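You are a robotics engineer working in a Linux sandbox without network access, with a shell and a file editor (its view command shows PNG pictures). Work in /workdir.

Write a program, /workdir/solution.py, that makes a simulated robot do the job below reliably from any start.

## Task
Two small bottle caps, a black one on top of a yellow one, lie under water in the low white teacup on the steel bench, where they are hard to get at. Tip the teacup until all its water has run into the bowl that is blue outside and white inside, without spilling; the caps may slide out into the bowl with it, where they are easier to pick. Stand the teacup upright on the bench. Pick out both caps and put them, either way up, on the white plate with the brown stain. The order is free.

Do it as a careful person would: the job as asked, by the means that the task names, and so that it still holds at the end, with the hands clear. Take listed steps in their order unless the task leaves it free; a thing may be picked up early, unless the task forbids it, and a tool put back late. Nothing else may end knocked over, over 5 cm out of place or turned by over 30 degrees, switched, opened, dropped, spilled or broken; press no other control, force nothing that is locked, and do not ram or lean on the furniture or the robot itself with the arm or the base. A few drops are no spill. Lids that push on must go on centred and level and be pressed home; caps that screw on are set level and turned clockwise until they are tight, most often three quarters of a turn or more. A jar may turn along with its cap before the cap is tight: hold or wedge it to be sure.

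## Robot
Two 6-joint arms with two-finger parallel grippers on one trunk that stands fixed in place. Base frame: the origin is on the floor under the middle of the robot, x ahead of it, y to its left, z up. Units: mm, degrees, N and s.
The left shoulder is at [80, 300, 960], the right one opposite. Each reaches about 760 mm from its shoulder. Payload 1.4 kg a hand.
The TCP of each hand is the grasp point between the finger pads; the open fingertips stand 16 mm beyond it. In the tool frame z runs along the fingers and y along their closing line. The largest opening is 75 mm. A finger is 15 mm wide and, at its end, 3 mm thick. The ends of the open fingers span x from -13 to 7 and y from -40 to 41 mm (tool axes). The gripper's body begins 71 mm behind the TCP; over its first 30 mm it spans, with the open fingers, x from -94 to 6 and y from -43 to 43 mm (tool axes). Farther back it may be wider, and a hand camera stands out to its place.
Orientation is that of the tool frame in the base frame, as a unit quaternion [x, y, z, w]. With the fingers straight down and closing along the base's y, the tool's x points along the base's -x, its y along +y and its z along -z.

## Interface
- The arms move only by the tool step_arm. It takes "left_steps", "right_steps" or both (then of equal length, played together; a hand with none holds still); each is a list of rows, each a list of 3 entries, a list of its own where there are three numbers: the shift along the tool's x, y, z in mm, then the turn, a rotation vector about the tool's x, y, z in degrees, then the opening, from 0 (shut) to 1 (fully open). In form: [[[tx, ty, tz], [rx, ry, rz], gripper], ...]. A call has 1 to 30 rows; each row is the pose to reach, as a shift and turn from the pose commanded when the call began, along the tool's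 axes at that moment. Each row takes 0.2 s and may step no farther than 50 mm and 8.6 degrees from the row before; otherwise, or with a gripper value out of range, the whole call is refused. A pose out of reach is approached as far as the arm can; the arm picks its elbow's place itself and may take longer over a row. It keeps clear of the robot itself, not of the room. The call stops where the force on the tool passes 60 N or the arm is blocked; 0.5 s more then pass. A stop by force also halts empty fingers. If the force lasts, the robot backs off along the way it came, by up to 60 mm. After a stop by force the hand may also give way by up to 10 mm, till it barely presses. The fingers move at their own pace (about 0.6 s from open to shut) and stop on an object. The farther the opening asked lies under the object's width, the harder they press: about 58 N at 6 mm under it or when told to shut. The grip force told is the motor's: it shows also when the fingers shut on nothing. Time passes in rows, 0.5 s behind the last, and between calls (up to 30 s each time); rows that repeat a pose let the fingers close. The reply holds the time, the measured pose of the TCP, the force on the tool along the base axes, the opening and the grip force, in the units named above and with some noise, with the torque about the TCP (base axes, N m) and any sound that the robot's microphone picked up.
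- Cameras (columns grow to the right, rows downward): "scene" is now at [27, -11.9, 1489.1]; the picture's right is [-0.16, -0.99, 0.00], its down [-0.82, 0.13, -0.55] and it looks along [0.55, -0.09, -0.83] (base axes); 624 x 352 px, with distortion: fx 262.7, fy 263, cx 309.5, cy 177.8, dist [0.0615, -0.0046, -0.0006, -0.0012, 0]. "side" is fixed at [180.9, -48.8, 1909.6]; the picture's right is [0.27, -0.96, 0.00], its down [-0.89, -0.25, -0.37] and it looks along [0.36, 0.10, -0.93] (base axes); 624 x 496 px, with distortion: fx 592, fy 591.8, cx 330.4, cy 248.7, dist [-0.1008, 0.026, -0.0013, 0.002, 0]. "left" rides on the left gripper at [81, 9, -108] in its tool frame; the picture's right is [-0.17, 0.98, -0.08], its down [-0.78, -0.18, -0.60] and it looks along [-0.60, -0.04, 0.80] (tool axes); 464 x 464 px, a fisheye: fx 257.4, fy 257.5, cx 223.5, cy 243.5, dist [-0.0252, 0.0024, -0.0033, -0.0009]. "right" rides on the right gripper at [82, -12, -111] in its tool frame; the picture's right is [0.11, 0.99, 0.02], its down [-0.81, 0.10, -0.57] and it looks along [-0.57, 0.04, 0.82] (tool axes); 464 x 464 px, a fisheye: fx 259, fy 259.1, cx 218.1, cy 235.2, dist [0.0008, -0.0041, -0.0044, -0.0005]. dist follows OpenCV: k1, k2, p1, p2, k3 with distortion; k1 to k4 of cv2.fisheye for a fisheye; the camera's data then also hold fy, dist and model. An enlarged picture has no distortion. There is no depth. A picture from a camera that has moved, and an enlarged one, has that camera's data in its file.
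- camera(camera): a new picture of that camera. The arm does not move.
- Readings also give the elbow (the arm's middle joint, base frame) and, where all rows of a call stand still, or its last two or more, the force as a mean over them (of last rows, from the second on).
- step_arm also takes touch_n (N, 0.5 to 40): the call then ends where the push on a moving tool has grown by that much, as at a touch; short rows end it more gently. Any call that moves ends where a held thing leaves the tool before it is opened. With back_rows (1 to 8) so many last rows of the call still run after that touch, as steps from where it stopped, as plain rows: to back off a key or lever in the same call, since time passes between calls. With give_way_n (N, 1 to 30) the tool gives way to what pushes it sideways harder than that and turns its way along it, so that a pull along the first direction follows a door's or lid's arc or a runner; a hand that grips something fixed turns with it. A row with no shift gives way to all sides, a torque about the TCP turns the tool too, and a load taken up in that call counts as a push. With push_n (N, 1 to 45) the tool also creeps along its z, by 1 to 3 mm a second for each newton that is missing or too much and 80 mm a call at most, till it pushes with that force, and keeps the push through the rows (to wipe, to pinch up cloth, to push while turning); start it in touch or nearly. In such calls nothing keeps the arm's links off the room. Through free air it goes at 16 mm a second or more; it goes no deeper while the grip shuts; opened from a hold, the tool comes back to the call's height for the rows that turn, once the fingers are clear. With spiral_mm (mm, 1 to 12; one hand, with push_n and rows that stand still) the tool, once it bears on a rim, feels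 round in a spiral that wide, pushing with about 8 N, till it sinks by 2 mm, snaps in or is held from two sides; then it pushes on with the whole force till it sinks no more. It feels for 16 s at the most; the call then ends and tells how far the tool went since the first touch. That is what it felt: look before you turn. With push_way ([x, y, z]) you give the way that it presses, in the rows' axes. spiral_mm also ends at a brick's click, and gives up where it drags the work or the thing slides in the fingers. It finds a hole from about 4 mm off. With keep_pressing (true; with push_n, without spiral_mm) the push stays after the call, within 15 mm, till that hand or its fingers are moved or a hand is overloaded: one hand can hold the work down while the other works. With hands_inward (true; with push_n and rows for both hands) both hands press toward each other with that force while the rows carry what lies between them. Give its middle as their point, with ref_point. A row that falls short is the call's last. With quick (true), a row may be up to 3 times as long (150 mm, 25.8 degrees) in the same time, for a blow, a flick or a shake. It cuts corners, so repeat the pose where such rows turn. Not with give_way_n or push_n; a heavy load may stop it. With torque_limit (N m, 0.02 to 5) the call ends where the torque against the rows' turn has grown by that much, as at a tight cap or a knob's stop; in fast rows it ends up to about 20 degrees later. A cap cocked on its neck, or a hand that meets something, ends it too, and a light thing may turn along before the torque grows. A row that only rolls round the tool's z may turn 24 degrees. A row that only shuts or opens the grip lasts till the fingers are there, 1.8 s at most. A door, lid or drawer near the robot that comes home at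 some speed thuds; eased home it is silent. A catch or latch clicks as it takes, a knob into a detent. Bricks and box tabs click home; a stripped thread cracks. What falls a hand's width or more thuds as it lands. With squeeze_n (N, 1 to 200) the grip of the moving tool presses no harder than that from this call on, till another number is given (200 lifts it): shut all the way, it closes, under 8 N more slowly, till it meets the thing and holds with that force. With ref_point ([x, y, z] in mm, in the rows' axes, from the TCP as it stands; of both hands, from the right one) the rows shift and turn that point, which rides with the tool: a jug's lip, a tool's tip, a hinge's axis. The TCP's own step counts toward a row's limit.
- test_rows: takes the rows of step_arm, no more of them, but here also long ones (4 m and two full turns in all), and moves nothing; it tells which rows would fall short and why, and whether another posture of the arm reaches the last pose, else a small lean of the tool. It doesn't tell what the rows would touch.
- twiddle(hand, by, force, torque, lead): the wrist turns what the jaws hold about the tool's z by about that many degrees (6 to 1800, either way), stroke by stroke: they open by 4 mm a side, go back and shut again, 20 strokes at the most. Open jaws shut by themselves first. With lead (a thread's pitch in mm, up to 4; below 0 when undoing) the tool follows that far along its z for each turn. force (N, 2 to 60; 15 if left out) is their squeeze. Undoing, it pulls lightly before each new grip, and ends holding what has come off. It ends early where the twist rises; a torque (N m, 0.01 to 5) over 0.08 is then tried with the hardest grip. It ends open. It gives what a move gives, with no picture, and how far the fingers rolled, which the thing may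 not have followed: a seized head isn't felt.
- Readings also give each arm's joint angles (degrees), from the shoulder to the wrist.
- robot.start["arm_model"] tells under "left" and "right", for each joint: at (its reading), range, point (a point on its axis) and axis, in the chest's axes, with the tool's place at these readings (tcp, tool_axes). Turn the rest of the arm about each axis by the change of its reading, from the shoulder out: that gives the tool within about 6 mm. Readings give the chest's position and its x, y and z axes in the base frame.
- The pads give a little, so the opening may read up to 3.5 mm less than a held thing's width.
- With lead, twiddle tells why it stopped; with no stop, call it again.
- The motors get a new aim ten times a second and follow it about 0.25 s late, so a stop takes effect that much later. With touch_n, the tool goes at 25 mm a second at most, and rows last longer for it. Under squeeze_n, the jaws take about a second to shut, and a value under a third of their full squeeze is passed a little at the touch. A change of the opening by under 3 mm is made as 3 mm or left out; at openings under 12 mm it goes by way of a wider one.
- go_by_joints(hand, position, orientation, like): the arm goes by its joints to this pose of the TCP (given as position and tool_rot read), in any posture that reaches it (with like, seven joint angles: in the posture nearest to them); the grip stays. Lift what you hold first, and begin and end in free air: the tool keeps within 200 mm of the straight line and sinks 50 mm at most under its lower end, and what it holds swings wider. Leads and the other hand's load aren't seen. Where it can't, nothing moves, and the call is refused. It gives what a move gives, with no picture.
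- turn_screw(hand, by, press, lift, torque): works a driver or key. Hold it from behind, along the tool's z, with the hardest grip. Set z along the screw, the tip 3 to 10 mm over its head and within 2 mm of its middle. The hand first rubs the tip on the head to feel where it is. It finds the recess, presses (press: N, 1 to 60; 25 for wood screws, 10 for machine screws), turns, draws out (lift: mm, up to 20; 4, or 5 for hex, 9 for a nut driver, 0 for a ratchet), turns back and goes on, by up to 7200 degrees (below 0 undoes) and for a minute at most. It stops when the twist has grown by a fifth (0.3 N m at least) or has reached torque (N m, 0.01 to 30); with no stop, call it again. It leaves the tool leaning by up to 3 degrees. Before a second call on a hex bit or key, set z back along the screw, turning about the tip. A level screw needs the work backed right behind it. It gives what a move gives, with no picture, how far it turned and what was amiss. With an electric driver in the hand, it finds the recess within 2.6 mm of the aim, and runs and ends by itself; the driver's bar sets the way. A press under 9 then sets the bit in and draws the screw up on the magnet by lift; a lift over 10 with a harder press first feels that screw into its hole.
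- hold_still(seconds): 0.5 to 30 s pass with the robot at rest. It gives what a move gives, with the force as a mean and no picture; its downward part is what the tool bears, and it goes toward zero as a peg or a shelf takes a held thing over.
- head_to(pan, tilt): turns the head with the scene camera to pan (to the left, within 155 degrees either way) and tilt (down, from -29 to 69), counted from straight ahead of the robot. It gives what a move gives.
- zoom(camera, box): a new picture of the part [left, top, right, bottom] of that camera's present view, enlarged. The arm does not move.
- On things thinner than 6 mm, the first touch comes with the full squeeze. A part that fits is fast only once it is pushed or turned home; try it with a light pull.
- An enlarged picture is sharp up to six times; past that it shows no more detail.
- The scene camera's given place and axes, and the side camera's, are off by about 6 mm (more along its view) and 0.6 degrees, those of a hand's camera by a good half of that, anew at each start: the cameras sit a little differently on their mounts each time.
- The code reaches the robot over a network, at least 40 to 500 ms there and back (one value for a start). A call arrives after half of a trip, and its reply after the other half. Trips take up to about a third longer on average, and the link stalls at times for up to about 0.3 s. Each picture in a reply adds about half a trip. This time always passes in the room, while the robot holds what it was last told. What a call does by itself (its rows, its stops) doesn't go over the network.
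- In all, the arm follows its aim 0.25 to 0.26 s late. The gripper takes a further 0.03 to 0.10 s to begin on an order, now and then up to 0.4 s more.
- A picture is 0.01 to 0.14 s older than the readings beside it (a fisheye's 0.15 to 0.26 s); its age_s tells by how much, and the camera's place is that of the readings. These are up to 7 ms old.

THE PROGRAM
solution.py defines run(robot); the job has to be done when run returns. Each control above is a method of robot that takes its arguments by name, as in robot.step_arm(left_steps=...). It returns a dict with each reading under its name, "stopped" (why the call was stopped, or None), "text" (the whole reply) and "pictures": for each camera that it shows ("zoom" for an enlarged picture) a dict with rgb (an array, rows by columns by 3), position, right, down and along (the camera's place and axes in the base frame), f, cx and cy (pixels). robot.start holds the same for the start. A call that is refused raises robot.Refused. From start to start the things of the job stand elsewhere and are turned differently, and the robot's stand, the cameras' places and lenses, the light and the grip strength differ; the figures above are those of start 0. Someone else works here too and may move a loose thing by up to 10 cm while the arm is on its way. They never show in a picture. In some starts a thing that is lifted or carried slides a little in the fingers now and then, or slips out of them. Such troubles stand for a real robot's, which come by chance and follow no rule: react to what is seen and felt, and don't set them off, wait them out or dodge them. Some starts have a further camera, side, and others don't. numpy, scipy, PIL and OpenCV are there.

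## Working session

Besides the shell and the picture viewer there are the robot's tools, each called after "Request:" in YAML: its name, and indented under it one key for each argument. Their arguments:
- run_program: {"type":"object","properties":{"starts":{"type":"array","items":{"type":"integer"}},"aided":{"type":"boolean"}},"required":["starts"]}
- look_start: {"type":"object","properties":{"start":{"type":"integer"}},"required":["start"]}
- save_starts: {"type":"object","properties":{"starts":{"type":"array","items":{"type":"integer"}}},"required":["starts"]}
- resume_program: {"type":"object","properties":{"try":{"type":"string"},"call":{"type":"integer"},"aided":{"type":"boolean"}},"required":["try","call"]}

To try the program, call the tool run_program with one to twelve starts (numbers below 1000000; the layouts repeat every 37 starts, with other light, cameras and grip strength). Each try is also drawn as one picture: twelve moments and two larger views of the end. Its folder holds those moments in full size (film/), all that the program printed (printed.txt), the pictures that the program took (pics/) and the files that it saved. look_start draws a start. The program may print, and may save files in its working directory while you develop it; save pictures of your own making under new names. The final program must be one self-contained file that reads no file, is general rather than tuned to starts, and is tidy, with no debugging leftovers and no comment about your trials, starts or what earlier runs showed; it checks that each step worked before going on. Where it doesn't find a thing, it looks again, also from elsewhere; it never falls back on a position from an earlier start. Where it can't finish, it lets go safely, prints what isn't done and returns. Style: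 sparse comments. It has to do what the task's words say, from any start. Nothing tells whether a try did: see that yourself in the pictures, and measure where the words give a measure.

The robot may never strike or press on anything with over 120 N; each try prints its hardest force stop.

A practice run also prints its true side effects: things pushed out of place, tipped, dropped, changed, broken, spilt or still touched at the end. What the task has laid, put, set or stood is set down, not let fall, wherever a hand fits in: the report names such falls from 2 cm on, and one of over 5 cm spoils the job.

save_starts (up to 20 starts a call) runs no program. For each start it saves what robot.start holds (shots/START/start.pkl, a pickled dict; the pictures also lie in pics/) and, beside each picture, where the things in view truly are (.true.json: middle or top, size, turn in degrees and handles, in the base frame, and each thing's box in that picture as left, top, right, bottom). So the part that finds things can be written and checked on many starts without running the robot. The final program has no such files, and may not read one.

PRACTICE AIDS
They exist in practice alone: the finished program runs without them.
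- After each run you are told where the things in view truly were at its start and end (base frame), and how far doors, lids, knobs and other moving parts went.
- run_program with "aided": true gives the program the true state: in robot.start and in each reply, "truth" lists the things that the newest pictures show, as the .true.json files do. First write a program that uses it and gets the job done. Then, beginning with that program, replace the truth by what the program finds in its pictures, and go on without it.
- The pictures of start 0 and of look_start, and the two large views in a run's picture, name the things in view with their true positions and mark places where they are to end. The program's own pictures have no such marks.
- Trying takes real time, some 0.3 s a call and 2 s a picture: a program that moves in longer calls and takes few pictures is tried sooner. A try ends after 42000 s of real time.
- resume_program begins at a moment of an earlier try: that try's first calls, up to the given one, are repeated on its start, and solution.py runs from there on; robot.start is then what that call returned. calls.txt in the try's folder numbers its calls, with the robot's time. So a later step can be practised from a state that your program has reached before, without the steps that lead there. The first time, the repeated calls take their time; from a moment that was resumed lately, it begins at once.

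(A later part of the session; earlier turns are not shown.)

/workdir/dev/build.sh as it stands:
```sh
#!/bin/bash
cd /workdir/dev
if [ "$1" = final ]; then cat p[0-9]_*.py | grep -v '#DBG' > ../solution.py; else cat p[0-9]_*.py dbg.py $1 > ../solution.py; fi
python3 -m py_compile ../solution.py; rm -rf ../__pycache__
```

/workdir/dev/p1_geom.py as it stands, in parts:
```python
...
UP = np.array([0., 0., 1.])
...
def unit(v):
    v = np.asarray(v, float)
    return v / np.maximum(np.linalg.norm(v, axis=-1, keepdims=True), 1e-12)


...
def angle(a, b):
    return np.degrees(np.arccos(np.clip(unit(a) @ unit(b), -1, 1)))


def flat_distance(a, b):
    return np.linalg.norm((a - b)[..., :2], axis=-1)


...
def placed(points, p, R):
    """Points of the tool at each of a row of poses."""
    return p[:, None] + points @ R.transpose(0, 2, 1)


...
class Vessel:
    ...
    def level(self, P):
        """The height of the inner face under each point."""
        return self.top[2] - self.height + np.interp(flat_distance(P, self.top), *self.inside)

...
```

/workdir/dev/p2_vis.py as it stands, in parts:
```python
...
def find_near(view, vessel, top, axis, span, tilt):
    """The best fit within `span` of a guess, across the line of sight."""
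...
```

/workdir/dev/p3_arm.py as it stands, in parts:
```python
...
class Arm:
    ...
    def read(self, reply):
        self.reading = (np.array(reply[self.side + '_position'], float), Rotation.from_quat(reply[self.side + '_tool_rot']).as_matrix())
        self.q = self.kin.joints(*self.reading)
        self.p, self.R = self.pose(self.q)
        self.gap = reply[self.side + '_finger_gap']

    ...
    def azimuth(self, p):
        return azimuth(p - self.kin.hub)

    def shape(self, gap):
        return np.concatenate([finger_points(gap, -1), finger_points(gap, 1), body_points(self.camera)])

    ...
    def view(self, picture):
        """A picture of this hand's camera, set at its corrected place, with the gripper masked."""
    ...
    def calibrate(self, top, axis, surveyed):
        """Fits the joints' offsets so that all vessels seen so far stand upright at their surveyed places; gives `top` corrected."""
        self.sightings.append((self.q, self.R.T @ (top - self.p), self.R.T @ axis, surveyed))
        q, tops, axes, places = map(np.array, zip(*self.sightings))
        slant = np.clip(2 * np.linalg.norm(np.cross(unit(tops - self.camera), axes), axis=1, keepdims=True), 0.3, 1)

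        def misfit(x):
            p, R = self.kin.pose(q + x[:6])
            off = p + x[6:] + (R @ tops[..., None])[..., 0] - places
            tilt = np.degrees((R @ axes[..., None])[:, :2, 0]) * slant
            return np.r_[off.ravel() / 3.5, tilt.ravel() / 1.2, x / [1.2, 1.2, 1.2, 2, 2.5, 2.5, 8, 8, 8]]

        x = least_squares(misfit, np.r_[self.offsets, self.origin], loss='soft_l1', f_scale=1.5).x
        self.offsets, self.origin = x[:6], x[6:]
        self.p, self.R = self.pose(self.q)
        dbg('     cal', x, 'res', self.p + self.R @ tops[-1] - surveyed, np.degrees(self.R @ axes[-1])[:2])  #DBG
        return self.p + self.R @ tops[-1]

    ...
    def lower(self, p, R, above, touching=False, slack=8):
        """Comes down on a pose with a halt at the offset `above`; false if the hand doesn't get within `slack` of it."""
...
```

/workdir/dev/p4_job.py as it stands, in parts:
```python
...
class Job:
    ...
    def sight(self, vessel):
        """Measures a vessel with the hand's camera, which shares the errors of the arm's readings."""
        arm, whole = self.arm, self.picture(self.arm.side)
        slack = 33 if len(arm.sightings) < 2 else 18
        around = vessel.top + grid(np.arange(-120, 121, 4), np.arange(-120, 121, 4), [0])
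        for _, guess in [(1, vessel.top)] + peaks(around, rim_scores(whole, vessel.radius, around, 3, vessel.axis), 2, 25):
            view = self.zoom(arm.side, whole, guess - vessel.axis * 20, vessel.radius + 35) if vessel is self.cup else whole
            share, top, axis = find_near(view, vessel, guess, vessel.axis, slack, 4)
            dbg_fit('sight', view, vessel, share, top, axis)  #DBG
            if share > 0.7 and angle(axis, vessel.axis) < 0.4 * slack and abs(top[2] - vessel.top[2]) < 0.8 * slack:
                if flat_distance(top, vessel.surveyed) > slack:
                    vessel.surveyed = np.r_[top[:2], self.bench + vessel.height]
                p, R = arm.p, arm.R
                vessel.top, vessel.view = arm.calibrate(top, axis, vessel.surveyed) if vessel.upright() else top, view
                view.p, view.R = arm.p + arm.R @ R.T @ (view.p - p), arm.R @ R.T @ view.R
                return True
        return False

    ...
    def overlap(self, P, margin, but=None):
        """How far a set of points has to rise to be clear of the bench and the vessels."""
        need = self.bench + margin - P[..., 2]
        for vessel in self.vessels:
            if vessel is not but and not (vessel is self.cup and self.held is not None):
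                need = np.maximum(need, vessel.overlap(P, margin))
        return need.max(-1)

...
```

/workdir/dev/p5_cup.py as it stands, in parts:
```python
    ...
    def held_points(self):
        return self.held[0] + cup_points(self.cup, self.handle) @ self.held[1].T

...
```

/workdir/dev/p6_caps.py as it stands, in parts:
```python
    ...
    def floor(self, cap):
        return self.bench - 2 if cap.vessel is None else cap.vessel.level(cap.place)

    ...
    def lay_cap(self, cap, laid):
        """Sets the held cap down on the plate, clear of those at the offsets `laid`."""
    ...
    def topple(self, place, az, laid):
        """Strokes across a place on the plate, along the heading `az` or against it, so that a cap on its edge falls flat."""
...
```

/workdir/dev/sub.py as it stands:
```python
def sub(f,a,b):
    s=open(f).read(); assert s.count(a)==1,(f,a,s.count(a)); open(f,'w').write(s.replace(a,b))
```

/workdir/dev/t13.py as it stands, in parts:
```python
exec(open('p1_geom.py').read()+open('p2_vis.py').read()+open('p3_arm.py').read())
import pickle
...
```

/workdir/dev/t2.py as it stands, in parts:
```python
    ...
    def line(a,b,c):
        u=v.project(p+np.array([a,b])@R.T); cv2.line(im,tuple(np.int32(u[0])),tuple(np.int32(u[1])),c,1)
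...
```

```bash
cd /workdir/dev && cat p5_cup.py
```

```text
    # ------------------------------------------------------------ the teacup

    def rim_pinch(self, az, side, lean):
        """The pose that pinches the teacup's wall, on its left (side 1) or right as seen along the heading `az`."""
        cup, B = self.cup, align(UP, self.cup.axis)
        R = B @ turn(heading(az), -7 * side) @ tool(az, lean)
        tip = cup.top + B @ (heading(az + 90 * side) * (cup.rim - 3) + heading(az) * 8 - UP * 25.5)
        return tip - R @ TIP, R

    def hover_at_cup(self):
        """Chooses where to pinch the teacup and goes to above that place."""
        arm, cup, options = self.arm, self.cup, []
        for side, off, lean in grid([1, -1], np.arange(-60, 61, 5), [52, 46, 40]):
            az = arm.azimuth(cup.top) + off
            p, R = self.rim_pinch(az, side, lean)
            free = min(arm.margin(p + cup.axis * h, R) for h in (0, 100))
            if free > 5 and apart(az + 90 * side, self.handle) > 65 and self.overlap(p + arm.shape(32) @ R.T, 12, cup) < 0:
                over_handle = max(0, 55 - apart(az - 50 * side, self.handle))
                options.append((abs(off - 5 * side) + 3 * (52 - lean) + 2 * over_handle + 30 * (side < 0), (az, side, lean)))
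        if not options:
            raise Trouble('the teacup cannot be reached')
        self.grasp = min(options)[1]
        p, R = self.rim_pinch(*self.grasp)
        arm.opening = 32
        return self.travel(p + cup.axis * 70, R)

    def take_cup(self, play):
        """Pinches the teacup's wall and lifts it a little; false if it slides by more than `play`."""
        arm, cup = self.arm, self.cup
        self.approach(cup, self.hover_at_cup)
        p, R = self.rim_pinch(*self.grasp)
        if arm.lower(p, R, cup.axis * 34):
            arm.grip(0, 5)
        if not 5.4 - 0.25 * play < arm.gap < 11:
            self.release(26, cup.axis * 65)
            return False
        rim = arm.R.T @ (cup.top - arm.p)
        rim[1] = (cup.top - p) @ R[:, 1]
        self.held, arm.load = (rim, arm.R.T @ align(UP, cup.axis)), rim - 35 * cup.axis @ arm.R
        cup.top, cup.axis, self.firm_gap = cup.top - cup.axis * [70, 70, 0], UP, arm.gap
        return arm.move(*self.cup_pose(cup.top + UP * 20, np.eye(3)), 3) and self.slid() < play

    def slid(self):
        """About how far the teacup has slid: the flat fingers close farther on its curved wall near the rim."""
        return np.interp(self.firm_gap - self.arm.gap, [1, 3.4], [0, 12])

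    def held_points(self):
        return self.held[0] + cup_points(self.cup, self.handle) @ self.held[1].T

    def cup_pose(self, top, B):
        """The tool's pose that has the held teacup's rim at `top` and its axes at B."""
        R = B @ self.held[1].T
        return top - R @ self.held[0], R

    def pour_poses(self, lip, toward, tilts):
        """Poses with the rim's point at azimuth `lip` low over the bowl, facing the headings `toward`, at these tilts."""
        B = turn(UP, toward - lip) @ turn(heading(lip + 90), tilts)
        p, R = self.cup_pose(self.bowl.top - heading(toward) * 10 - B @ heading(lip) * self.cup.rim, B)
        rise = np.maximum(self.overlap(placed(np.r_[self.arm.shape(6), self.held_points()], p, R), 18), 0)
        return p + UP * rise[:, None], R, rise

    def plan_pour(self, steepest):
        """Chooses the point of the rim to pour over, and its heading at each tilt."""
        tilts, turns = np.arange(0, steepest + 1, 5.0), np.arange(-270, 271, 6.0)
        cells = grid(tilts, turns[:60])
        ends = grid(np.arange(len(turns)), np.arange(-15, 16)).astype(int)
        ends = ends[(ends.sum(1) >= 0) & (ends.sum(1) < len(turns))]
        best = (np.inf,)
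        for lip in self.grasp[0] - self.grasp[1] * np.arange(25, 96, 7):
            p, R, rise = self.pour_poses(lip, cells[:, 1], cells[:, 0])
            free, rise = self.arm.margin(p, R).reshape(len(tilts), 60), rise.reshape(len(tilts), 60)
            for n in range(21, len(tilts) + 1):
                way = ends[:, :1] + ends[:, 1:] * np.linspace(0, 1, n)
                cell = (np.arange(n), np.rint(way).astype(int) % 60)
                least = free[cell].min(1)
                cost = (-2 * tilts[n - 1] + 0.7 * rise[cell][:, -1] + 0.3 * rise[cell][:, 8:].mean(1) + 0.5 * np.abs(ends[:, 1])
                        - np.minimum(least, 8) + 0.4 * max(0, 50 - apart(lip, self.handle)) + np.where(least > 3, 0, np.inf))
                k = cost.argmin()
                if cost[k] < best[0]:
                    best = (cost[k], lip, turns[0] + 6 * way[k], tilts[:n])
        if len(best) == 1:
            raise Trouble('the teacup cannot be tipped over the bowl')
        dbg('plan', np.array(self.grasp), best[1], best[2][[0, -1]], best[3][-1])  #DBG
        return best[1:]

    def carry_cup(self, p, R):
        """Takes the upright teacup to a pose, turning it about the vertical only."""
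        arm = self.arm
        s = np.linspace(0, 1, 16)[:, None]
        line, turned = arm.p + (p - arm.p) * s, spin(rotvec(R @ arm.R.T) * s) @ arm.R
        line[:, 2] = (line[:, 2] + self.overlap(placed(np.r_[arm.shape(6), self.held_points()], line, turned), 22)).max()
        return arm.follow(list(zip(line, turned)) + [(p, R)], 13, 4)

    def pour(self, steepest, play):
        """Tips the held teacup over the bowl and rights it again; false if it wasn't tipped all the way."""
        arm, bowl = self.arm, self.bowl
        for _ in range(3):
            plan, planned = self.plan_pour(steepest), bowl.top
            p, R, _ = self.pour_poses(*plan)
            if not self.carry_cup(p[0] + UP * 4, R[0]) or self.slid() > play or not self.sight(bowl):
                return False
            if flat_distance(bowl.top, planned) < 16:
                break
        way = list(zip(*self.pour_poses(*plan)[:2]))
        for done in range(0, len(way), 5):
            tipped = arm.follow(way[done:done + 5], 8, 2.5)
            if not tipped:
                break
        else:
            done = len(way) - 1
            arm.wait(12)
        if arm.follow([(p + UP * 6, R) for p, R in way[done::-1]], 18):
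            self.sight(bowl)
            self.spot(self.plate, *next(self.head_views()))
        return tipped

    def free_place(self):
        """The pose that stands the held teacup as near its old place as the bowl and the plate now allow."""
        arm, cup = self.arm, self.cup
        tops = cup.top + grid(np.arange(-48, 49, 8), np.arange(-96, 97, 8), [0])
        p, R = self.cup_pose(tops, np.eye(3))
        outside = tops[:, None] + cup_points(cup, self.handle)
        room = np.min([flat_distance(outside, v.top).min(1) - v.radius for v in (self.bowl, self.plate)], axis=0)
        cost = (flat_distance(tops, cup.top) + 6 * np.maximum(18 - room, 0) + 999 * (arm.margin(p, R) < 3)
                + 6 * np.maximum(self.overlap(p[:, None] + arm.shape(26) @ R.T, 10), 0))
        return p[cost.argmin()], R

    def stand_cup(self):
        arm = self.arm
        p, R = self.free_place()
        for _ in range(3):
            if arm.gap < 1.5 or self.carry_cup(p + UP * 24, R):
                break
        if arm.gap > 1.5:
            p = p + UP * self.slid()
            arm.move(p + UP * 7, R, 4)
            arm.load = None
            arm.move(p - UP * 2, R, 2, touching=True)
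        self.held = arm.load = None
        self.release(26, UP * 65)

    def release(self, opening, away):
        """Opens the fingers and takes them straight away."""
        arm = self.arm
        arm.grip(max(opening, arm.opening), 5)
        arm.follow([arm.raised(arm.p + away * k, arm.R, 0) for k in (0.5, 1)], 10, 4)

    def empty_cup(self, steepest):
        cup = self.cup
        for play in (2.2, 2.2, 2.2, 6, 6, 10, 10):
            tipped = self.take_cup(play) and self.pour(steepest, play)
            if self.held is not None:
                self.stand_cup()
            self.survey_all()
            dbg('water', float(water_tint(cup.view, cup)))  #DBG
            if tipped and cup.upright() and not water_tint(cup.view, cup) > 0.035:
                return
        raise Trouble('the teacup could not be emptied')
```

```bash
cd /workdir/dev && cat p6_caps.py
```

```text
    # ------------------------------------------------------------ the caps

    def floor(self, cap):
        return self.bench - 2 if cap.vessel is None else cap.vessel.level(cap.place)

    def plan_pick(self, arm, cap, other=None):
        """The cheapest way to pinch a cap, as (cost, position, orientation, opening)."""
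        floor = self.floor(cap)
        distance = np.inf if other is None else flat_distance(cap.place, other.place)
        off, lean, roll = grid(np.arange(-100, 101, 10), np.arange(10, 61, 2.5), [0, -7, 7]).T
        az = arm.azimuth(cap.place) + off
        R = turn(heading(az), roll) @ tool(az, lean)
        options = []
        # A cap that lies on the other is taken higher up.
        for opening, lift in grid([57, 50, 44, 39], [0] if distance > 27 else [5, 12] if distance > 13 else [13]):
            p = np.r_[cap.place[:2], floor + 8.5 + lift] - R @ PAD
            shape = arm.shape(opening)
            hand = placed(shape, p, R)
            rise = np.maximum(self.overlap(hand + UP * np.interp(shape[:, 2:], [-100, -80, -25, -10], [0, 6, 11, 6]), 6), 0)
            p = p + UP * rise[:, None]
            free = np.minimum(arm.margin(p, R), arm.margin(p + UP * 24, R))
            cost = (0.08 * np.abs(off) + 0.2 * np.abs(lean - 28) + 0.7 * np.abs(roll) + 0.04 * (57 - opening) ** 2 + 1.5 * lift
                    + rise + 0.5 * rise ** 2 + np.where(free > 2.5, 0, np.inf))
            if other is not None:
                low = hand[..., 2] + rise[:, None] < floor + CAP_HEIGHT
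                room = np.where(low, flat_distance(hand, other.place), 99).min(1) - CAP_RADIUS
                cost += 0.5 * np.clip(8 - room, 0, 12) ** 2
            k = cost.argmin()
            options.append((cost[k], p[k], R[k], opening))
            self.why = getattr(self, 'why', {}); self.why[cost[k]] = np.array([off[k], lean[k], roll[k], opening, lift, rise[k], room[k] if other else 99])  #DBG
        return min(options, key=lambda option: option[0])

    def pick_cap(self, caps):
        """Takes the upper or handier one of the caps; gives that cap, or None."""
        arm, vessel = self.arm, caps[0].vessel
        caps = sorted(caps, key=lambda cap: cap.covered - 0.2 * cap.fullness)
        choices = [(caps[0], caps[1] if len(caps) > 1 else None)]
        if len(caps) > 1 and flat_distance(caps[0].place, caps[1].place) > 27:
            choices.append((caps[1], caps[0]))
        (cost, p, R, arm.opening), cap = min(((self.plan_pick(arm, *c), c[0]) for c in choices), key=lambda c: c[0][0])
        dbg('pick', cap.colour, float(cost), self.why[cost])  #DBG
        if np.isinf(cost):
            raise Trouble('the %s cap cannot be reached' % cap.colour)
        if not self.travel(*arm.raised(p, R, p[2] + (80 if vessel is self.bowl else 55))):
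            return None
        shift = self.cap_shift(cap)
        if shift is None:
            return None
        p = p + shift
        reached = arm.lower(p, R, UP * 24, touching=True)
        dbg_aim(self, cap)  #DBG
        if reached:
            arm.grip(0, 6, squeeze=15)
        if reached and arm.gap > 7:
            self.cap_source = (arm.p, arm.R)
            if arm.follow([(p + UP * 24, R), arm.raised(p, R, p[2] + 50)], 8, 4) and arm.gap > 7:
                return cap
        self.cap_source = None
        self.release(40, UP * 30)
        return None

    def cap_shift(self, cap):
        """How far the cap lies off its expected place as seen from just above; None if it needs a new plan."""
        vessel, shift = cap.vessel, np.zeros(3)
        if vessel is not None:
            before = vessel.top
            if not self.sight(vessel) or flat_distance(vessel.top, before) > 18:
                return None
            shift = vessel.top - before
        view = self.picture(self.arm.side) if vessel is None else vessel.view
        seen = [c for c in find_caps(view, cap.place + shift, 50, vessel) if c.colour == cap.colour and c.fullness > 0.65]
        dbg_caps(self, 'hover', view, seen)  #DBG
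        if not seen:
            return shift
        moved, along = seen[0].place - cap.place - shift, heading(azimuth(cap.place - view.p))
        dbg('moved', moved, 'shift', shift)  #DBG
        return shift + moved - along * (moved @ along) * (1 if vessel is self.bowl else 0.4) if np.linalg.norm(moved) < 25 else None

    def plan_lay(self, laid):
        """A free place on the plate, from the plate's top, and the orientation that has the held cap most nearly level there."""
        arm, plate = self.arm, self.plate
        az = arm.azimuth(plate.top)
        back, aside, lean, roll = grid([-30, -15, 0, 15, 30, 42, 60], [-38, -27, 0, 27, 38], np.arange(10, 68, 3), [0, -15, 15, -30, 30]).T
        spots = plate.top - heading(az) * back[:, None] + heading(az + 90) * aside[:, None]
        R = tool(az, lean) @ turn(UP, roll)
        tilt = np.arccos(np.minimum((R @ self.cap_source[1][2])[:, 2], 1))
        spots[:, 2] = plate.level(spots) + 9 + 0.4 * CAP_RADIUS * np.sin(tilt)
        p = spots - R @ PAD
        rise = np.maximum(self.overlap(placed(body_points(arm.camera), p, R), 7), 0)
        p = p + UP * rise[:, None]
        free, outward = np.minimum(arm.margin(p, R), arm.margin(p + UP * 14, R)), flat_distance(spots, plate.top)
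        cost = 25 * tilt + 3 * rise + 0.15 * outward + np.maximum(outward - 42, 0) + np.where(free > 2, -0.3 * np.minimum(free, 16), np.inf)
        if not laid:
            cost += 20 * (aside == 0)
        for cap in laid:
            cost += 5 * np.maximum(54 - flat_distance(spots, plate.top + cap), 0)
        if np.isinf(cost.min()):
            raise Trouble('the plate cannot be reached')
        k = cost.argmin()
        dbg('lay', np.array([cost[k], back[k], aside[k], lean[k], roll[k], np.degrees(tilt[k]), rise[k]]))  #DBG
        return p[k] - plate.top, R[k]

    def lay_cap(self, cap, laid):
        """Sets the held cap down on the plate, clear of those at the offsets `laid`."""
        arm, plate = self.arm, self.plate

        def go():
            offset, R = self.plan_lay(laid)
            arrived = self.travel(*arm.raised(plate.top + offset, R, self.bench + 100), 24)
            if arm.gap < 7:
                raise Trouble('the cap has slipped out')
            return arrived

        def search():
            self.travel(*arm.raised(*self.cap_source, self.bench + 110))
            self.survey([plate])

        try:
            self.approach(plate, go, search)
            offset, R = self.plan_lay(laid)
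            if not any(arm.lower(plate.top + offset, R, UP * 16, True, slack) for slack in (10, 16)):
                raise Trouble('the cap cannot be set down on the plate')
        except Trouble:
            if arm.gap > 7:
                raise
        dbg_aim(self, None)  #DBG
        width, place = arm.gap, arm.p + arm.R @ PAD
        self.release_cap()
        if 7 < width < 20:
            self.topple(place, azimuth(arm.R[:, 1]), laid)
        elif width > 7 and (cap.fullness < 0.72 or cap.vessel is plate):
            self.topple(place, azimuth(arm.R[:, 1]) + 90, laid)

    def release_cap(self):
        """Lets go of the cap and feels that the fingers are empty; a cap that clings to one of them is pressed off."""
        arm = self.arm
        p, R, opening = arm.p, arm.R, arm.gap + 12
        for depth in (0, 16, 26, 36):
            if depth:
                arm.move(p, R, 8, touching=True)
                arm.grip(opening)
                arm.move(p - UP * depth, R, 6, touching=True)
            self.release(opening, UP * 40)
            arm.grip(0, 6, squeeze=15)
            if arm.gap < 7:
                self.cap_source = None
                return
        raise Trouble('a cap clings to a finger')

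    def topple(self, place, az, laid):
        """Strokes across a place on the plate, along the heading `az` or against it, so that a cap on its edge falls flat."""
        arm, plate, R = self.arm, self.plate, self.arm.R

        def room(way):
            landing = place + way * 23 - plate.top
            return min([95 - np.hypot(*landing[:2])] + [flat_distance(landing, cap) for cap in laid])

        way = max((heading(az), heading(az + 180)), key=room)
        p = np.r_[place[:2], plate.level(place) + 20] - R @ TIP
        if arm.lower(p - way * 26, R, UP * 22):
            arm.move(p + way * 22 + UP * 9, R, 15)
        self.release(30, UP * 25)

    def bench_views(self):
        """Pictures of the bench from the head, then from the hands of what the vessels hide, each with the patch to search."""
        self.park(self.arm)
        for _, wide in self.head_views():
            yield wide, (self.bowl.top + self.plate.top) / 2, 420
        right, left = self.arms
        for arm, vessel in ((right, self.cup), (right, self.bowl), (left, self.plate), (left, self.cup)):
            place = vessel.top + heading(azimuth(vessel.top)) * vessel.radius - UP * vessel.height
            self.use(arm)
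            self.look_down(place)
            yield self.picture(arm.side), place, 200

    def caps_on_bench(self, colours):
        """Looks for a dropped cap: one that wasn't there at first, and that a close look bears out."""
        level = self.bench + 7
        known = find_caps(self.first_view, np.r_[self.cup.top[:2], level], 500)
        for view, middle, span in self.bench_views():
            new = [cap for cap in find_caps(view, np.r_[middle[:2], level], span) if cap.colour in colours and cap.fullness > 0.4
                   and all(flat_distance(cap.place, old.place) > 15 for old in known)
                   and all(flat_distance(cap.place, vessel.top) > vessel.wall(8) for vessel in self.vessels)]
            dbg_caps(self, 'wide', view, new)  #DBG
            for cap in new[:2]:
                self.use(min(self.arms, key=lambda arm: self.plan_pick(arm, cap)[0]))
                self.look_down(cap.place)
                close = self.zoom(self.arm.side, self.picture(self.arm.side), cap.place, 65)
                seen = [c for c in find_caps(close, cap.place, 50) if c.colour == cap.colour and c.fullness > 0.4]
                dbg_caps(self, 'bench', close, seen)  #DBG
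                if seen:
                    return seen[:1]
                known.append(cap)
                self.park(self.arm)
        return []

    def caps_from_above(self, vessel, least=0.0):
        if vessel is self.bowl:
            self.look_into(vessel)
        else:
            self.look_down(vessel.top)
            vessel.view = self.picture(self.arm.side)
        view = self.zoom(self.arm.side, vessel.view, vessel.top - UP * (vessel.height - 15), 0.85 * vessel.radius)
        return self.caps_in(vessel, view, least)

    def find_missing(self, colours):
        """The caps of these colours; one that is in the teacup is tipped into the bowl first."""
        for again in (True, True, False):
            caps = [cap for cap in self.caps_from_above(self.bowl) if cap.colour in colours]
            if caps or not again or not any(cap.colour in colours for cap in self.caps_from_above(self.cup, 0.4)):
                return caps or self.caps_on_bench(colours)
            self.empty_cup(135)

    def move_caps(self):
        plate, relays = self.plate, 2
        for _ in range(14):
            laid = self.caps_in(plate, plate.view)
            missing = [colour for colour in COLOURS if colour not in [cap.colour for cap in laid]]
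            piled = not missing and flat_distance(laid[0].place, laid[1].place) < 24
            askew = [cap.colour for cap in laid if piled or cap.fullness < 0.82]
            self.undone = (['the %s cap is not on the plate' % colour for colour in missing]
                           + ['the %s cap does not lie flat' % colour for colour in askew])
            if missing:
                caps = self.find_missing(missing)
            elif askew and relays:
                caps, relays = [cap for cap in laid if cap.colour in askew], relays - 1
            elif askew:
                break
            else:
                return
            if not caps:
                raise Trouble('a cap is not to be seen')
            offsets = {cap.colour: cap.place - plate.top for cap in laid}
            cap = self.pick_cap(caps)
            if cap is not None:
                self.lay_cap(cap, [offset for colour, offset in offsets.items() if colour != cap.colour])
            self.use(self.arms[0])
            self.survey_all()
        raise Trouble('too many tries at the caps')

    # ------------------------------------------------------------ the whole

    def work(self):
        self.survey_all()
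        self.look_into(self.bowl)
        self.empty_cup(120)
        del self.undone[0]
        self.move_caps()
        if not self.cup.upright():
            self.undone = ['the teacup does not stand upright']
            self.empty_cup(120)
        self.undone = []

    def let_go(self):
        """Sets down whatever the hand still holds, and takes it clear."""
        arm = self.arm
        if self.held is not None:
            self.stand_cup()
        elif self.cap_source is not None:
            self.travel(*arm.raised(*self.cap_source, self.bench + 110))
            arm.lower(*self.cap_source, UP * 24, touching=True)
            self.release(arm.gap + 12, UP * 40)
        self.park(arm)


def run(robot):
    job = Job(robot)
    for step in (job.work, job.let_go):
        try:
            step()
        except Exception as trouble:
            import traceback; dbg(traceback.format_exc())  #DBG
            print('Not finished (%s): %s.' % (trouble, ', '.join(job.undone) or 'the hand is not parked'))
```

```bash
cd /workdir && ls runs | tail -30 && cat dev/summ.sh dev/gaps.sh dev/dbg.py && ls runs/030_start147 | head -50
```

```text
023_start133
023_start134
023_start135
023_start136
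023_start137
023_start138
024_start139
024_start140
024_start141
024_start142
025_start139
025_start140
025_start142
025_start143
026_start139
027_start139
028_start139
029_start139
030_start144
030_start145
030_start146
030_start147
030_start154
030_start176
030_start200
030_start201
030_start202
030_start203
030_start204
030_start205
#!/bin/bash
# compact log
for d in "$@"; do echo "== $d"; cat $d/printed.txt 2>/dev/null; grep -v '^     cal\|^mount left' $d/log.txt | awk '/^   [rl] /{ if ($0 ~ /\[.[a-zA-Z]/) print; next} {print}' | cut -c1-170; done
for d in "$@"; do echo -n "${d##*start}: "; grep -o ' g [0-9.]* [0-9.]*' $d/log.txt | awk '$3>5{ if (($2-p)^2>0.06) printf "%s ", $2; p=$2; h=1; next} h{printf "| "; h=0; p=-9} END{print ""}'; grep -o "stopped.*\|sound.*" $d/log.txt | cut -c1-100; done


import pickle as _pk
np.set_printoptions(suppress=True, linewidth=200, precision=1)
_N = [0]
def dbg(*a):
    with open('log.txt', 'a') as f: print(*[round(x, 2) if isinstance(x, float) else x for x in a], file=f)
def dbg_move(s, p, R):
    r = s.last
    extra = [l[:160] for l in r['text'].split('\n') if not l.startswith(('left_', 'right_', 'time_s', 'chest', 'head pan')) and 'joints allow' not in l]
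    dbg('  ', s.side[0], r['time_s'], np.round(p).astype(int), 'e', s.p - p, 'r%.1f' % np.linalg.norm(rotvec(R @ s.R.T)), 'F', np.round(r[s.side + '_ft_force']).astype(int), 'q', s.q[2:].astype(int), 'g', s.gap, r[s.side + '_grip_force'], extra or '')
def dbg_save(tag, im, flip, **data):
    _N[0] += 1
    cv2.imwrite('d%03d_%s.jpg' % (_N[0], tag), im[::-1, ::-1] if flip else im)
    _pk.dump(data, open('d%03d_%s.pkl' % (_N[0], tag), 'wb'))
    return _N[0]
def _vd(view): return {k: v for k, v in view.__dict__.items() if k != 'soft'}
def dbg_fit(tag, view, vessel, share, top, axis, top0=None, axis0=None):
    im = view.rgb[..., ::-1].copy(); B = align(UP, axis)
    for u in view.project(top + outline(vessel, (view.p - top) @ B)[0] @ B.T):
        cv2.circle(im, (int(round(u[0])), int(round(u[1]))), 1, (0, 0, 255) if view.visible(u) else (255, 0, 0), -1)
    top0 = vessel.top if top0 is None else top0; axis0 = UP if axis0 is None else axis0
    n = dbg_save(tag + '_' + vessel.name, im, view.p[2] < 1400, view=_vd(view), top=top, axis=axis, top0=top0, axis0=axis0, share=share)
    dbg(n, tag, vessel.name, float(share), top, 'd', top - top0 if top0 is not None else '', 'tilt', np.degrees(axis[:2]) if tag != 'inhand' else np.degrees(np.cross(axis0, axis)))
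def dbg_side(job, P=None, r=130):
    if 'side' in job.robot.start['pictures']:
        v = job.zoom('side', View(job.robot.start['pictures']['side']), job.bowl.top if P is None else P, r)
        dbg_save('side', v.rgb[..., ::-1], False)
def dbg_truth(job, camera='right'):
    return {t['name']: t for t in job.robot.camera(camera=camera).get('truth', [])}
def dbg_joints(s, rising, moved, touching):
    if s.side == 'right' and not touching:
        lev = np.zeros(6)
        if s.load is not None:
            p, R = s.kin.pose(s.q + np.eye(7, 6)); z = (p + R @ s.load)[:, 2]; lev = z[:6] - z[6]
        with open('joints.txt', 'a') as f: print(*np.round(np.r_[(2 * rising - 1) * moved, s.kin.joints(*s.sent) - s.q, lev, s.q], 2), file=f)
def dbg_caps(job, tag, view, caps):
    im = view.rgb[..., ::-1].copy()
    for c in caps:
        cv2.polylines(im, [view.project(c.place + ring(24) * CAP_RADIUS).round().astype(np.int32)], True, (0, 0, 255) if c.colour == 'black' else (255, 0, 0), 1)
    n = dbg_save('caps_' + tag, im, view.p[2] < 1400, view=_vd(view), tops=[v.top for v in job.vessels], bench=job.bench)
    dbg(n, 'caps', tag, *['%s %s full %.2f cov %.2f;' % (c.colour, (c.place - (c.vessel.top if c.vessel else 0))[:2], c.fullness, c.covered) for c in caps])
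def dbg_aim(job, cap):
    if 'truth' in job.robot.start:
        T = dbg_truth(job); v = T.get('used bowl' if cap else 'used plate')
        if v: dbg('TRUE', *['%s %s %d;' % (n[:3], np.array(t['centre']) - v['centre'] + UP * v['size'][2] / 2, t['tilt']) for n, t in T.items() if n in ('lid', 'drink bottle cap')],
            'pad', job.arm.p + job.arm.R @ PAD - (job.bowl.top - UP * 68 if cap else job.plate.top - UP * 20))
calls.txt
d001_spot_plate.jpg
d001_spot_plate.pkl
d002_spot_bowl.jpg
d002_spot_bowl.pkl
d003_spot_teacup.jpg
d003_spot_teacup.pkl
d004_sight_bowl.jpg
d004_sight_bowl.pkl
d005_sight_teacup.jpg
d005_sight_teacup.pkl
d006_spot_plate.jpg
d006_spot_plate.pkl
d007_spot_bowl.jpg
d007_spot_bowl.pkl
d008_spot_teacup.jpg
d008_spot_teacup.pkl
d009_spot_teacup.jpg
d009_spot_teacup.pkl
d010_spot_teacup.jpg
d010_spot_teacup.pkl
d011_lean_teacup.jpg
d011_lean_teacup.pkl
d012_spot_teacup.jpg
d012_spot_teacup.pkl
d013_spot_teacup.jpg
d013_spot_teacup.pkl
d014_spot_teacup.jpg
d014_spot_teacup.pkl
d015_lean_teacup.jpg
d015_lean_teacup.pkl
d016_spot_teacup.jpg
d016_spot_teacup.pkl
d017_spot_teacup.jpg
d017_spot_teacup.pkl
d018_lean_teacup.jpg
d018_lean_teacup.pkl
d019_spot_teacup.jpg
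d019_spot_teacup.pkl
d020_spot_teacup.jpg
d020_spot_teacup.pkl
d021_spot_teacup.jpg
d021_spot_teacup.pkl
d022_lean_teacup.jpg
d022_lean_teacup.pkl
film
film.png
joints.txt
log.txt
pics
```

```bash
cd /workdir && head -70 runs/030_start147/log.txt | cut -c1-220; head -40 runs/030_start147/calls.txt | cut -c1-200
```

```text
mount right 0.89 [-2.8 -0.2  7.4]
mount left 0.94 [ 6.2 -2.5 -4.9]
   r 4.1 [ 232 -521 1040] e [ 0.7 -0.2  1.5] r0.6 F [ 2 -2  2] q [90 74 90  0] g 75.0 0.0 
   l 8.1 [ 232  521 1040] e [0.  1.  0.7] r0.3 F [4 4 3] q [90 74 90  0] g 75.0 0.2 
1 spot plate 1.0 [440.1  97.4 857.5] d  tilt [0. 0.]
2 spot bowl 0.99 [ 596.7 -357.4  901.1] d  tilt [0. 0.]
3 spot teacup 0.96 [ 493.4 -102.6  900.2] d  tilt [0. 0.]
   r 16.5 [ 591 -274  969] e [2.  1.3 2. ] r0.8 F [4 0 2] q [ 37  71  94 -61] g 75.0 0.0 
4 sight bowl 1.0 [ 591.5 -355.7  910.9] d [-1.  -0.8  5.4] tilt [-0.5 -4.3]
     cal [ 0.6  0.6  0.3 -0.   1.9 -1.   0.4  2.8 -3.1] res [-0.1 -0.5  0.6] [ 0.2 -2. ]
   r 20.0 [472 -69 957] e [-0.9 -1.6 -4.1] r1.0 F [5 3 1] q [110   6  93  -3] g 31.6 0.0 
5 sight teacup 0.98 [490.5 -99.2 900.6] d [-3.4  3.6  1.1] tilt [-0.6 -0.8]
     cal [ 0.5  0.7  0.3  0.4  2.1 -1.2  3.2  3.8 -2.8] res [-1.3  1.4 -0.1] [-0.3 -0.2]
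   r 22.3 [471 -67 921] e [-1.2 -0.2 -4.1] r0.8 F [-4 -3  1] q [116  -2  94  -2] g 31.6 0.0 
   r 24.6 [471 -67 887] e [ 0.4 -1.3 -1. ] r0.3 F [-2 -1  3] q [120 -10  94  -2] g 31.6 0.0 
   r 26.4 [473 -68 887] e [0. 0. 0.] r0.0 F [0 0 2] q [120 -10  94  -2] g 7.0 55.1 
   r 29.0 [472 -67 907] e [-0.2 -0.1 -2.2] r0.4 F [ 0 -2 -5] q [118  -6  94  -2] g 6.9 54.9 
plan [29.4  1.  52. ] -23.56 [ -96. -102.] 120.0
   r 31.7 [ 624 -274  978] e [-142.5  206.9   17.4] r71.4 F [0 0 0] q [107   8  95  -2] g 0.0 42.1 ['stopped in row 8 (right hand): the held thing left the tool; the commanded pose is now the measured one']
   r 33.5 [482 -67 995] e [0. 0. 0.] r0.0 F [0 0 0] q [107   8  95  -2] g 26.0 0.1 
   r 36.1 [ 482  -67 1060] e [ 0.1 -0.7  2.4] r0.5 F [ 0  0 -2] q [93 22 95 -2] g 26.0 0.0 
   r 41.3 [ 232 -521 1040] e [-2.7 -0.6  2.5] r0.5 F [ 0  0 -2] q [89 75 87  0] g 26.0 0.1 
6 spot plate 1.0 [440.3  97.5 857.3] d [ 0.2  0.1 -0.3] tilt [0. 0.]
7 spot bowl 0.99 [ 596.5 -357.3  901.3] d [ 4.1 -2.  -4.8] tilt [0. 0.]
8 spot teacup 0.28 [747.3 -87.7 857. ] d [254.7  13.7 -42.5] tilt [0. 0.]
9 spot teacup 0.25 [ 816.4 -410.5  850.4] d [ 323.8 -309.2  -49. ] tilt [0. 0.]
10 spot teacup 0.41 [ 733.6 -198.4  929.2] d [241.  -97.1  29.8] tilt [0. 0.]
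11 lean teacup 0.49 [472.  -32.2 906.3] d [-20.6  69.1   6.9] tilt [-26.9 -14.8]
12 spot teacup 0.31 [ 811.2 -410.3  857.2] d [ 318.7 -309.   -42.2] tilt [0. 0.]
13 spot teacup 0.26 [ 824.5 -202.9  853.2] d [ 331.9 -101.5  -46.2] tilt [0. 0.]
14 spot teacup 0.32 [683.2 -89.8 915.5] d [190.6  11.5  16. ] tilt [0. 0.]
15 lean teacup 0.49 [475.8 -34.  901.4] d [-16.8  67.3   2. ] tilt [-18.1 -30.8]
16 spot teacup 0.28 [ 811.5 -406.2  851.1] d [ 318.9 -304.9  -48.3] tilt [0. 0.]
17 spot teacup 0.38 [685.2 -79.4 910.4] d [192.6  21.9  10.9] tilt [0. 0.]
18 lean teacup 0.51 [474.6 -25.1 898. ] d [-18.   76.2  -1.5] tilt [-20.8 -23.3]
19 spot teacup 0.3 [ 822.4 -412.5  845. ] d [ 329.8 -311.1  -54.4] tilt [0. 0.]
20 spot teacup 0.28 [749.9 -86.9 858.7] d [257.3  14.4 -40.8] tilt [0. 0.]
21 spot teacup 0.4 [637.6 357.8 882. ] d [145.  459.1 -17.4] tilt [0. 0.]
22 lean teacup 0.45 [478.9 -29.1 899.3] d [-13.7  72.3  -0.2] tilt [-19.6 -24.2]
Traceback (most recent call last):
  File "solution.py", line 1255, in run
    step()
    ~~~~^^
  File "solution.py", line 1231, in work
    self.empty_cup(120)
    ~~~~~~~~~~~~~~^^^^^
  File "solution.py", line 980, in empty_cup
    self.survey_all()
    ~~~~~~~~~~~~~~~^^
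  File "solution.py", line 701, in survey_all
    self.survey([self.plate, self.bowl, self.cup])
    ~~~~~~~~~~~^^^^^^^^^^^^^^^^^^^^^^^^^^^^^^^^^^^
  File "solution.py", line 696, in survey
    raise Trouble('the %s is not to be seen' % vessels[0].name)
<run_path>.Trouble: the teacup is not to be seen

1 4.1 s step_arm
2 8.1 s step_arm
3 9.2 s head_to
4 9.2 s camera
5 9.3 s zoom
6 10.5 s zoom
7 10.8 s zoom
8 11.1 s zoom
9 16.5 s step_arm
10 16.6 s camera
11 20.0 s step_arm
12 20.0 s camera
13 20.1 s zoom
14 22.3 s step_arm
15 24.6 s step_arm
16 26.4 s step_arm
17 29.0 s step_arm
18 31.7 s step_arm
19 33.5 s step_arm
20 36.1 s step_arm
21 41.3 s step_arm
22 42.3 s head_to
23 42.4 s camera
24 42.5 s zoom
25 42.7 s zoom
26 43.0 s zoom
27 43.3 s zoom
28 43.5 s zoom
29 43.6 s zoom
30 44.2 s zoom
31 45.9 s head_to
32 46.0 s camera
33 46.1 s zoom
34 46.4 s zoom
35 46.5 s zoom
36 46.6 s zoom
37 47.2 s zoom
38 49.2 s head_to
39 49.3 s camera
40 49.4 s zoom
```

```bash
cd /workdir && python3 - <<'E'
import re,glob,numpy as np
for d in sorted(glob.glob('runs/0*')):
    try: L=open(d+'/log.txt').read().split('\n')
    except: continue
    t=0
    for l in L:
        m=re.match(r'\s+[rl] ([\d.]+) ',l)
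        if m: t=float(m.group(1))
        m=re.match(r'(\d+) (sight|spot) (\w+) ([\d.]+) \[(.*?)\] d \[(.*?)\]',l)
        if m and float(m.group(4))>0.8:
            v=np.array(m.group(6).split(),float)
            if np.hypot(*v[:2])>28: print(d,t,m.group(1),m.group(2),m.group(3),v)
E
python3 - <<'E'
import json,glob,numpy as np
D=[]
for s in range(37):
    f=glob.glob('/workdir/shots/%d/pics/*scene*.true.json'%s)[0]
    T=json.load(open(f))
    T=T if isinstance(T,list) else T.get('things',T)
    T={t['name']:t for t in T}
    if s==0: print(list(T))
    c=[t for n,t in T.items() if 'teacup' in n or n=='cup' or 'cup' in n][0]
    b=T['used bowl']
    D.append(np.hypot(*(np.array(c['centre'])-b['centre'])[:2]))
print(np.sort(np.round(D)))
E
```

```text
runs/014_start4 110.9 13 sight teacup [-14.9 -32.7 -16.7]
['used teacup', 'used bowl', 'steel bench top', 'drink bottle cap', 'used plate', 'steel bench drawer', 'used paper cup', 'used teaspoon', 'used fork']
[167. 171. 173. 177. 180. 188. 191. 195. 197. 197. 198. 201. 201. 218.
 218. 224. 228. 228. 229. 231. 235. 242. 245. 246. 247. 249. 249. 251.
 254. 257. 260. 260. 263. 264. 266. 273. 294.]
```

```bash
cd /workdir && python3 - <<'E'
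import json,glob,numpy as np
for s in range(37):
    T={}
    for f in glob.glob('/workdir/shots/%d/pics/*.true.json'%s):
        J=json.load(open(f)); J=J if isinstance(J,list) else J.get('things',J)
        T.update({t['name']:t for t in J})
    c=np.array(T['used teacup']['centre'])[:2]; b=np.array(T['used bowl']['centre'])[:2]
    out=[]
    for n,t in T.items():
        if n in('used teacup','used bowl','lid','drink bottle cap') or 'bench' in n: continue
        p=np.array(t.get('centre',t.get('top')))[:2]
        u=np.clip((p-c)@(b-c)/((b-c)@(b-c)),0,1)
        d=np.linalg.norm(c+u*(b-c)-p)
        if d-max(t['size'][:2])/2<90: out.append((n,int(d),round(u,2),[int(x) for x in t['size']]))
    print(s,out)
E
```

```text
0 []
1 []
2 []
3 []
4 []
5 []
6 [('used plate', 177, np.float64(0.0), [200, 197, 20])]Traceback (most recent call last):
  File "<stdin>", line 14, in <module>
KeyError: 'size'
```

```bash
cd /workdir && python3 - <<'E'
import json,glob,numpy as np
for s in range(37):
    T={}
    for f in glob.glob('/workdir/shots/%d/pics/*.true.json'%s):
        J=json.load(open(f)); J=J if isinstance(J,list) else J.get('things',J)
        T.update({t['name']:t for t in J})
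    c=np.array(T['used teacup']['centre'])[:2]; b=np.array(T['used bowl']['centre'])[:2]
    out=[]
    for n,t in T.items():
        if n in('used teacup','used bowl','lid','drink bottle cap','used plate') or 'bench' in n or 'size' not in t: continue
        p=np.array(t.get('centre',t.get('top')))[:2]
        u=np.clip((p-c)@(b-c)/((b-c)@(b-c)),0,1)
        d=np.linalg.norm(c+u*(b-c)-p)
        if d-max(t['size'][:2])/2<110: out.append((n,int(d),round(float(u),2),[int(x) for x in t['size']]))
    if out: print(s,out)
E
```

```text
14 [('dish rack', 306, 0.83, [400, 305, 119])]
```

```bash
cd /workdir/dev && cat sub.py && python3 - <<'E'
from sub import sub
sub('p5_cup.py','''        """Takes the upright teacup to a pose, turning it about the vertical only."""
        arm = self.arm
        s = np.linspace(0, 1, 16)[:, None]
''','''        """Takes the upright teacup to a pose, as low as the way allows and turning it about the vertical only."""
        arm = self.arm
        s = np.linspace(0, 1, 24)[:, None]
''')
sub('p5_cup.py','''        line[:, 2] = (line[:, 2] + self.overlap(placed(np.r_[arm.shape(6), self.held_points()], line, turned), 22)).max()
''','''        clear = line[:, 2] + self.overlap(placed(np.r_[arm.shape(6), self.held_points()], line, turned), 22)
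        line[:, 2] = (clear - 1.2 * flat_distance(line[:, None], line)).max(1)
''')
# deeper pinch
sub('p6_caps.py','''        return self.bench - 2 if cap.vessel is None else cap.vessel.level(cap.place)

''','''XX''')
sub('p6_caps.py','''    def floor(self, cap):
XX''','')
sub('p6_caps.py','''        floor = self.floor(cap)
''','''        floor = self.bench if cap.vessel is None else cap.vessel.level(cap.place)
''')
sub('p6_caps.py','[0] if distance > 27 else [5, 12] if distance > 13 else [13]','[0] if distance > 27 else [7, 14] if distance > 13 else [15]')
sub('p6_caps.py','floor + 8.5 + lift','floor + 5.5 + lift')
sub('p6_caps.py','[-100, -80, -25, -10], [0, 6, 11, 6]','[-100, -80, -25, -10, 5], [0, 6, 11, 6, 10]')
sub('p6_caps.py','cost = (0.08 * np.abs(off)','cost = (0.1 * np.abs(off)')
sub('p6_caps.py','np.where(free > 2.5, 0, np.inf))','np.where(free > 2.5, -0.15 * np.minimum(free, 16), np.inf))')
sub('p6_caps.py','reached = arm.lower(p, R, UP * 24, touching=True)','reached = arm.lower(p, R, UP * 24, touching=True, slack=10)')
sub('p6_caps.py','spots[:, 2] = plate.level(spots) + 9 + 0.4','spots[:, 2] = plate.level(spots) + (8 if arm.gap > 20 else 17) + 0.4')
# sight
sub('p4_job.py','''            share, top, axis = find_near(view, vessel, guess, vessel.axis, slack, 4)
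''','''            share, top, axis = find_near(view, vessel, guess, vessel.axis, slack, 4 if angle(view.p - guess, vessel.axis) > 18 else 0.4)
''')
sub('p3_arm.py','''np.clip(2 * np.linalg.norm(np.cross(unit(tops - self.camera), axes), axis=1, keepdims=True), 0.3, 1)''',
'''np.clip(5 * np.linalg.norm(np.cross(unit(tops - self.camera), axes), axis=1, keepdims=True) - 1.5, 0, 1)''')
E
grep -n "self.floor" *.py | head; cat t40.py | head -40
```

```text
def sub(f,a,b):
    s=open(f).read(); assert s.count(a)==1,(f,a,s.count(a)); open(f,'w').write(s.replace(a,b))
import re,glob,sys,numpy as np
np.set_printoptions(suppress=True,precision=1,linewidth=200)
num=lambda s:[float(x) for x in re.findall(r'-?\d+\.?\d*',s)]
for d in sorted(sum([glob.glob(a) for a in sys.argv[1:]],[])):
    L=open(d+'/log.txt').read().split('\n')
    for i,l in enumerate(L):
        if l.startswith('pick ') and 'inf' not in l:
            w=num(l[l.index('['):]); mv=[]
            for m in L[i+1:i+16]:
                if m.startswith('lay') or 'spot' in m: break
                if m.startswith('   r '): mv.append(num(m.split("['")[0]))
            p=np.array(mv[0][1:4]); az=np.arctan2(p[1]+300,p[0]-60)+np.radians(w[0]); n=np.array([-np.sin(az),np.cos(az),0])
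            k=[j for j,m in enumerate(mv) if m[7]==0 and not any(m[4:7])]
            k=k[0] if k else len(mv)-1
            print(d[5:8],d[14:],l.split()[1][0],'r%d'%np.hypot(p[1]+300,p[0]-60),'off%d lean%d op%d lift%d rise%.0f'%(w[0],w[1],w[3],w[4],w[5]),'lat',np.array([n@m[4:7] for m in mv[:k]]),'z',np.array([m[6] for m in mv[1:k]]),'q3',min(m[11] for m in mv[:k]),'gap',mv[k][15])
```

```bash
cd /workdir/dev && python3 - <<'E'
from sub import sub
sub('p6_caps.py','''clear of those at the offsets `laid`."""
        arm, plate = self.arm, self.plate

        def go():''','''clear of those at the offsets `laid`; false if it slipped out before."""
        arm, plate = self.arm, self.plate

        def go():''')
sub('p6_caps.py','''            self.topple(place, azimuth(arm.R[:, 1]) + 90, laid)
''','''            self.topple(place, azimuth(arm.R[:, 1]) + 90, laid)
        return width > 7
''')
sub('p6_caps.py','plate, relays = self.plate, 2','plate, relays, fallen = self.plate, 3, set()')
sub('p6_caps.py','if piled or cap.fullness < 0.82]','if piled or cap.fullness < 0.82 or cap.colour in fallen]')
sub('p6_caps.py',"'the %s cap does not lie flat'","'the %s cap is not laid down properly'")
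sub('p6_caps.py','''                self.lay_cap(cap, [offset for colour, offset in offsets.items() if colour != cap.colour])
''','''                set_down = self.lay_cap(cap, [offset for colour, offset in offsets.items() if colour != cap.colour])
                fallen = fallen - {cap.colour} if set_down else fallen | {cap.colour, *missing}
''')
E
./build.sh
```

```text
(no output)
```

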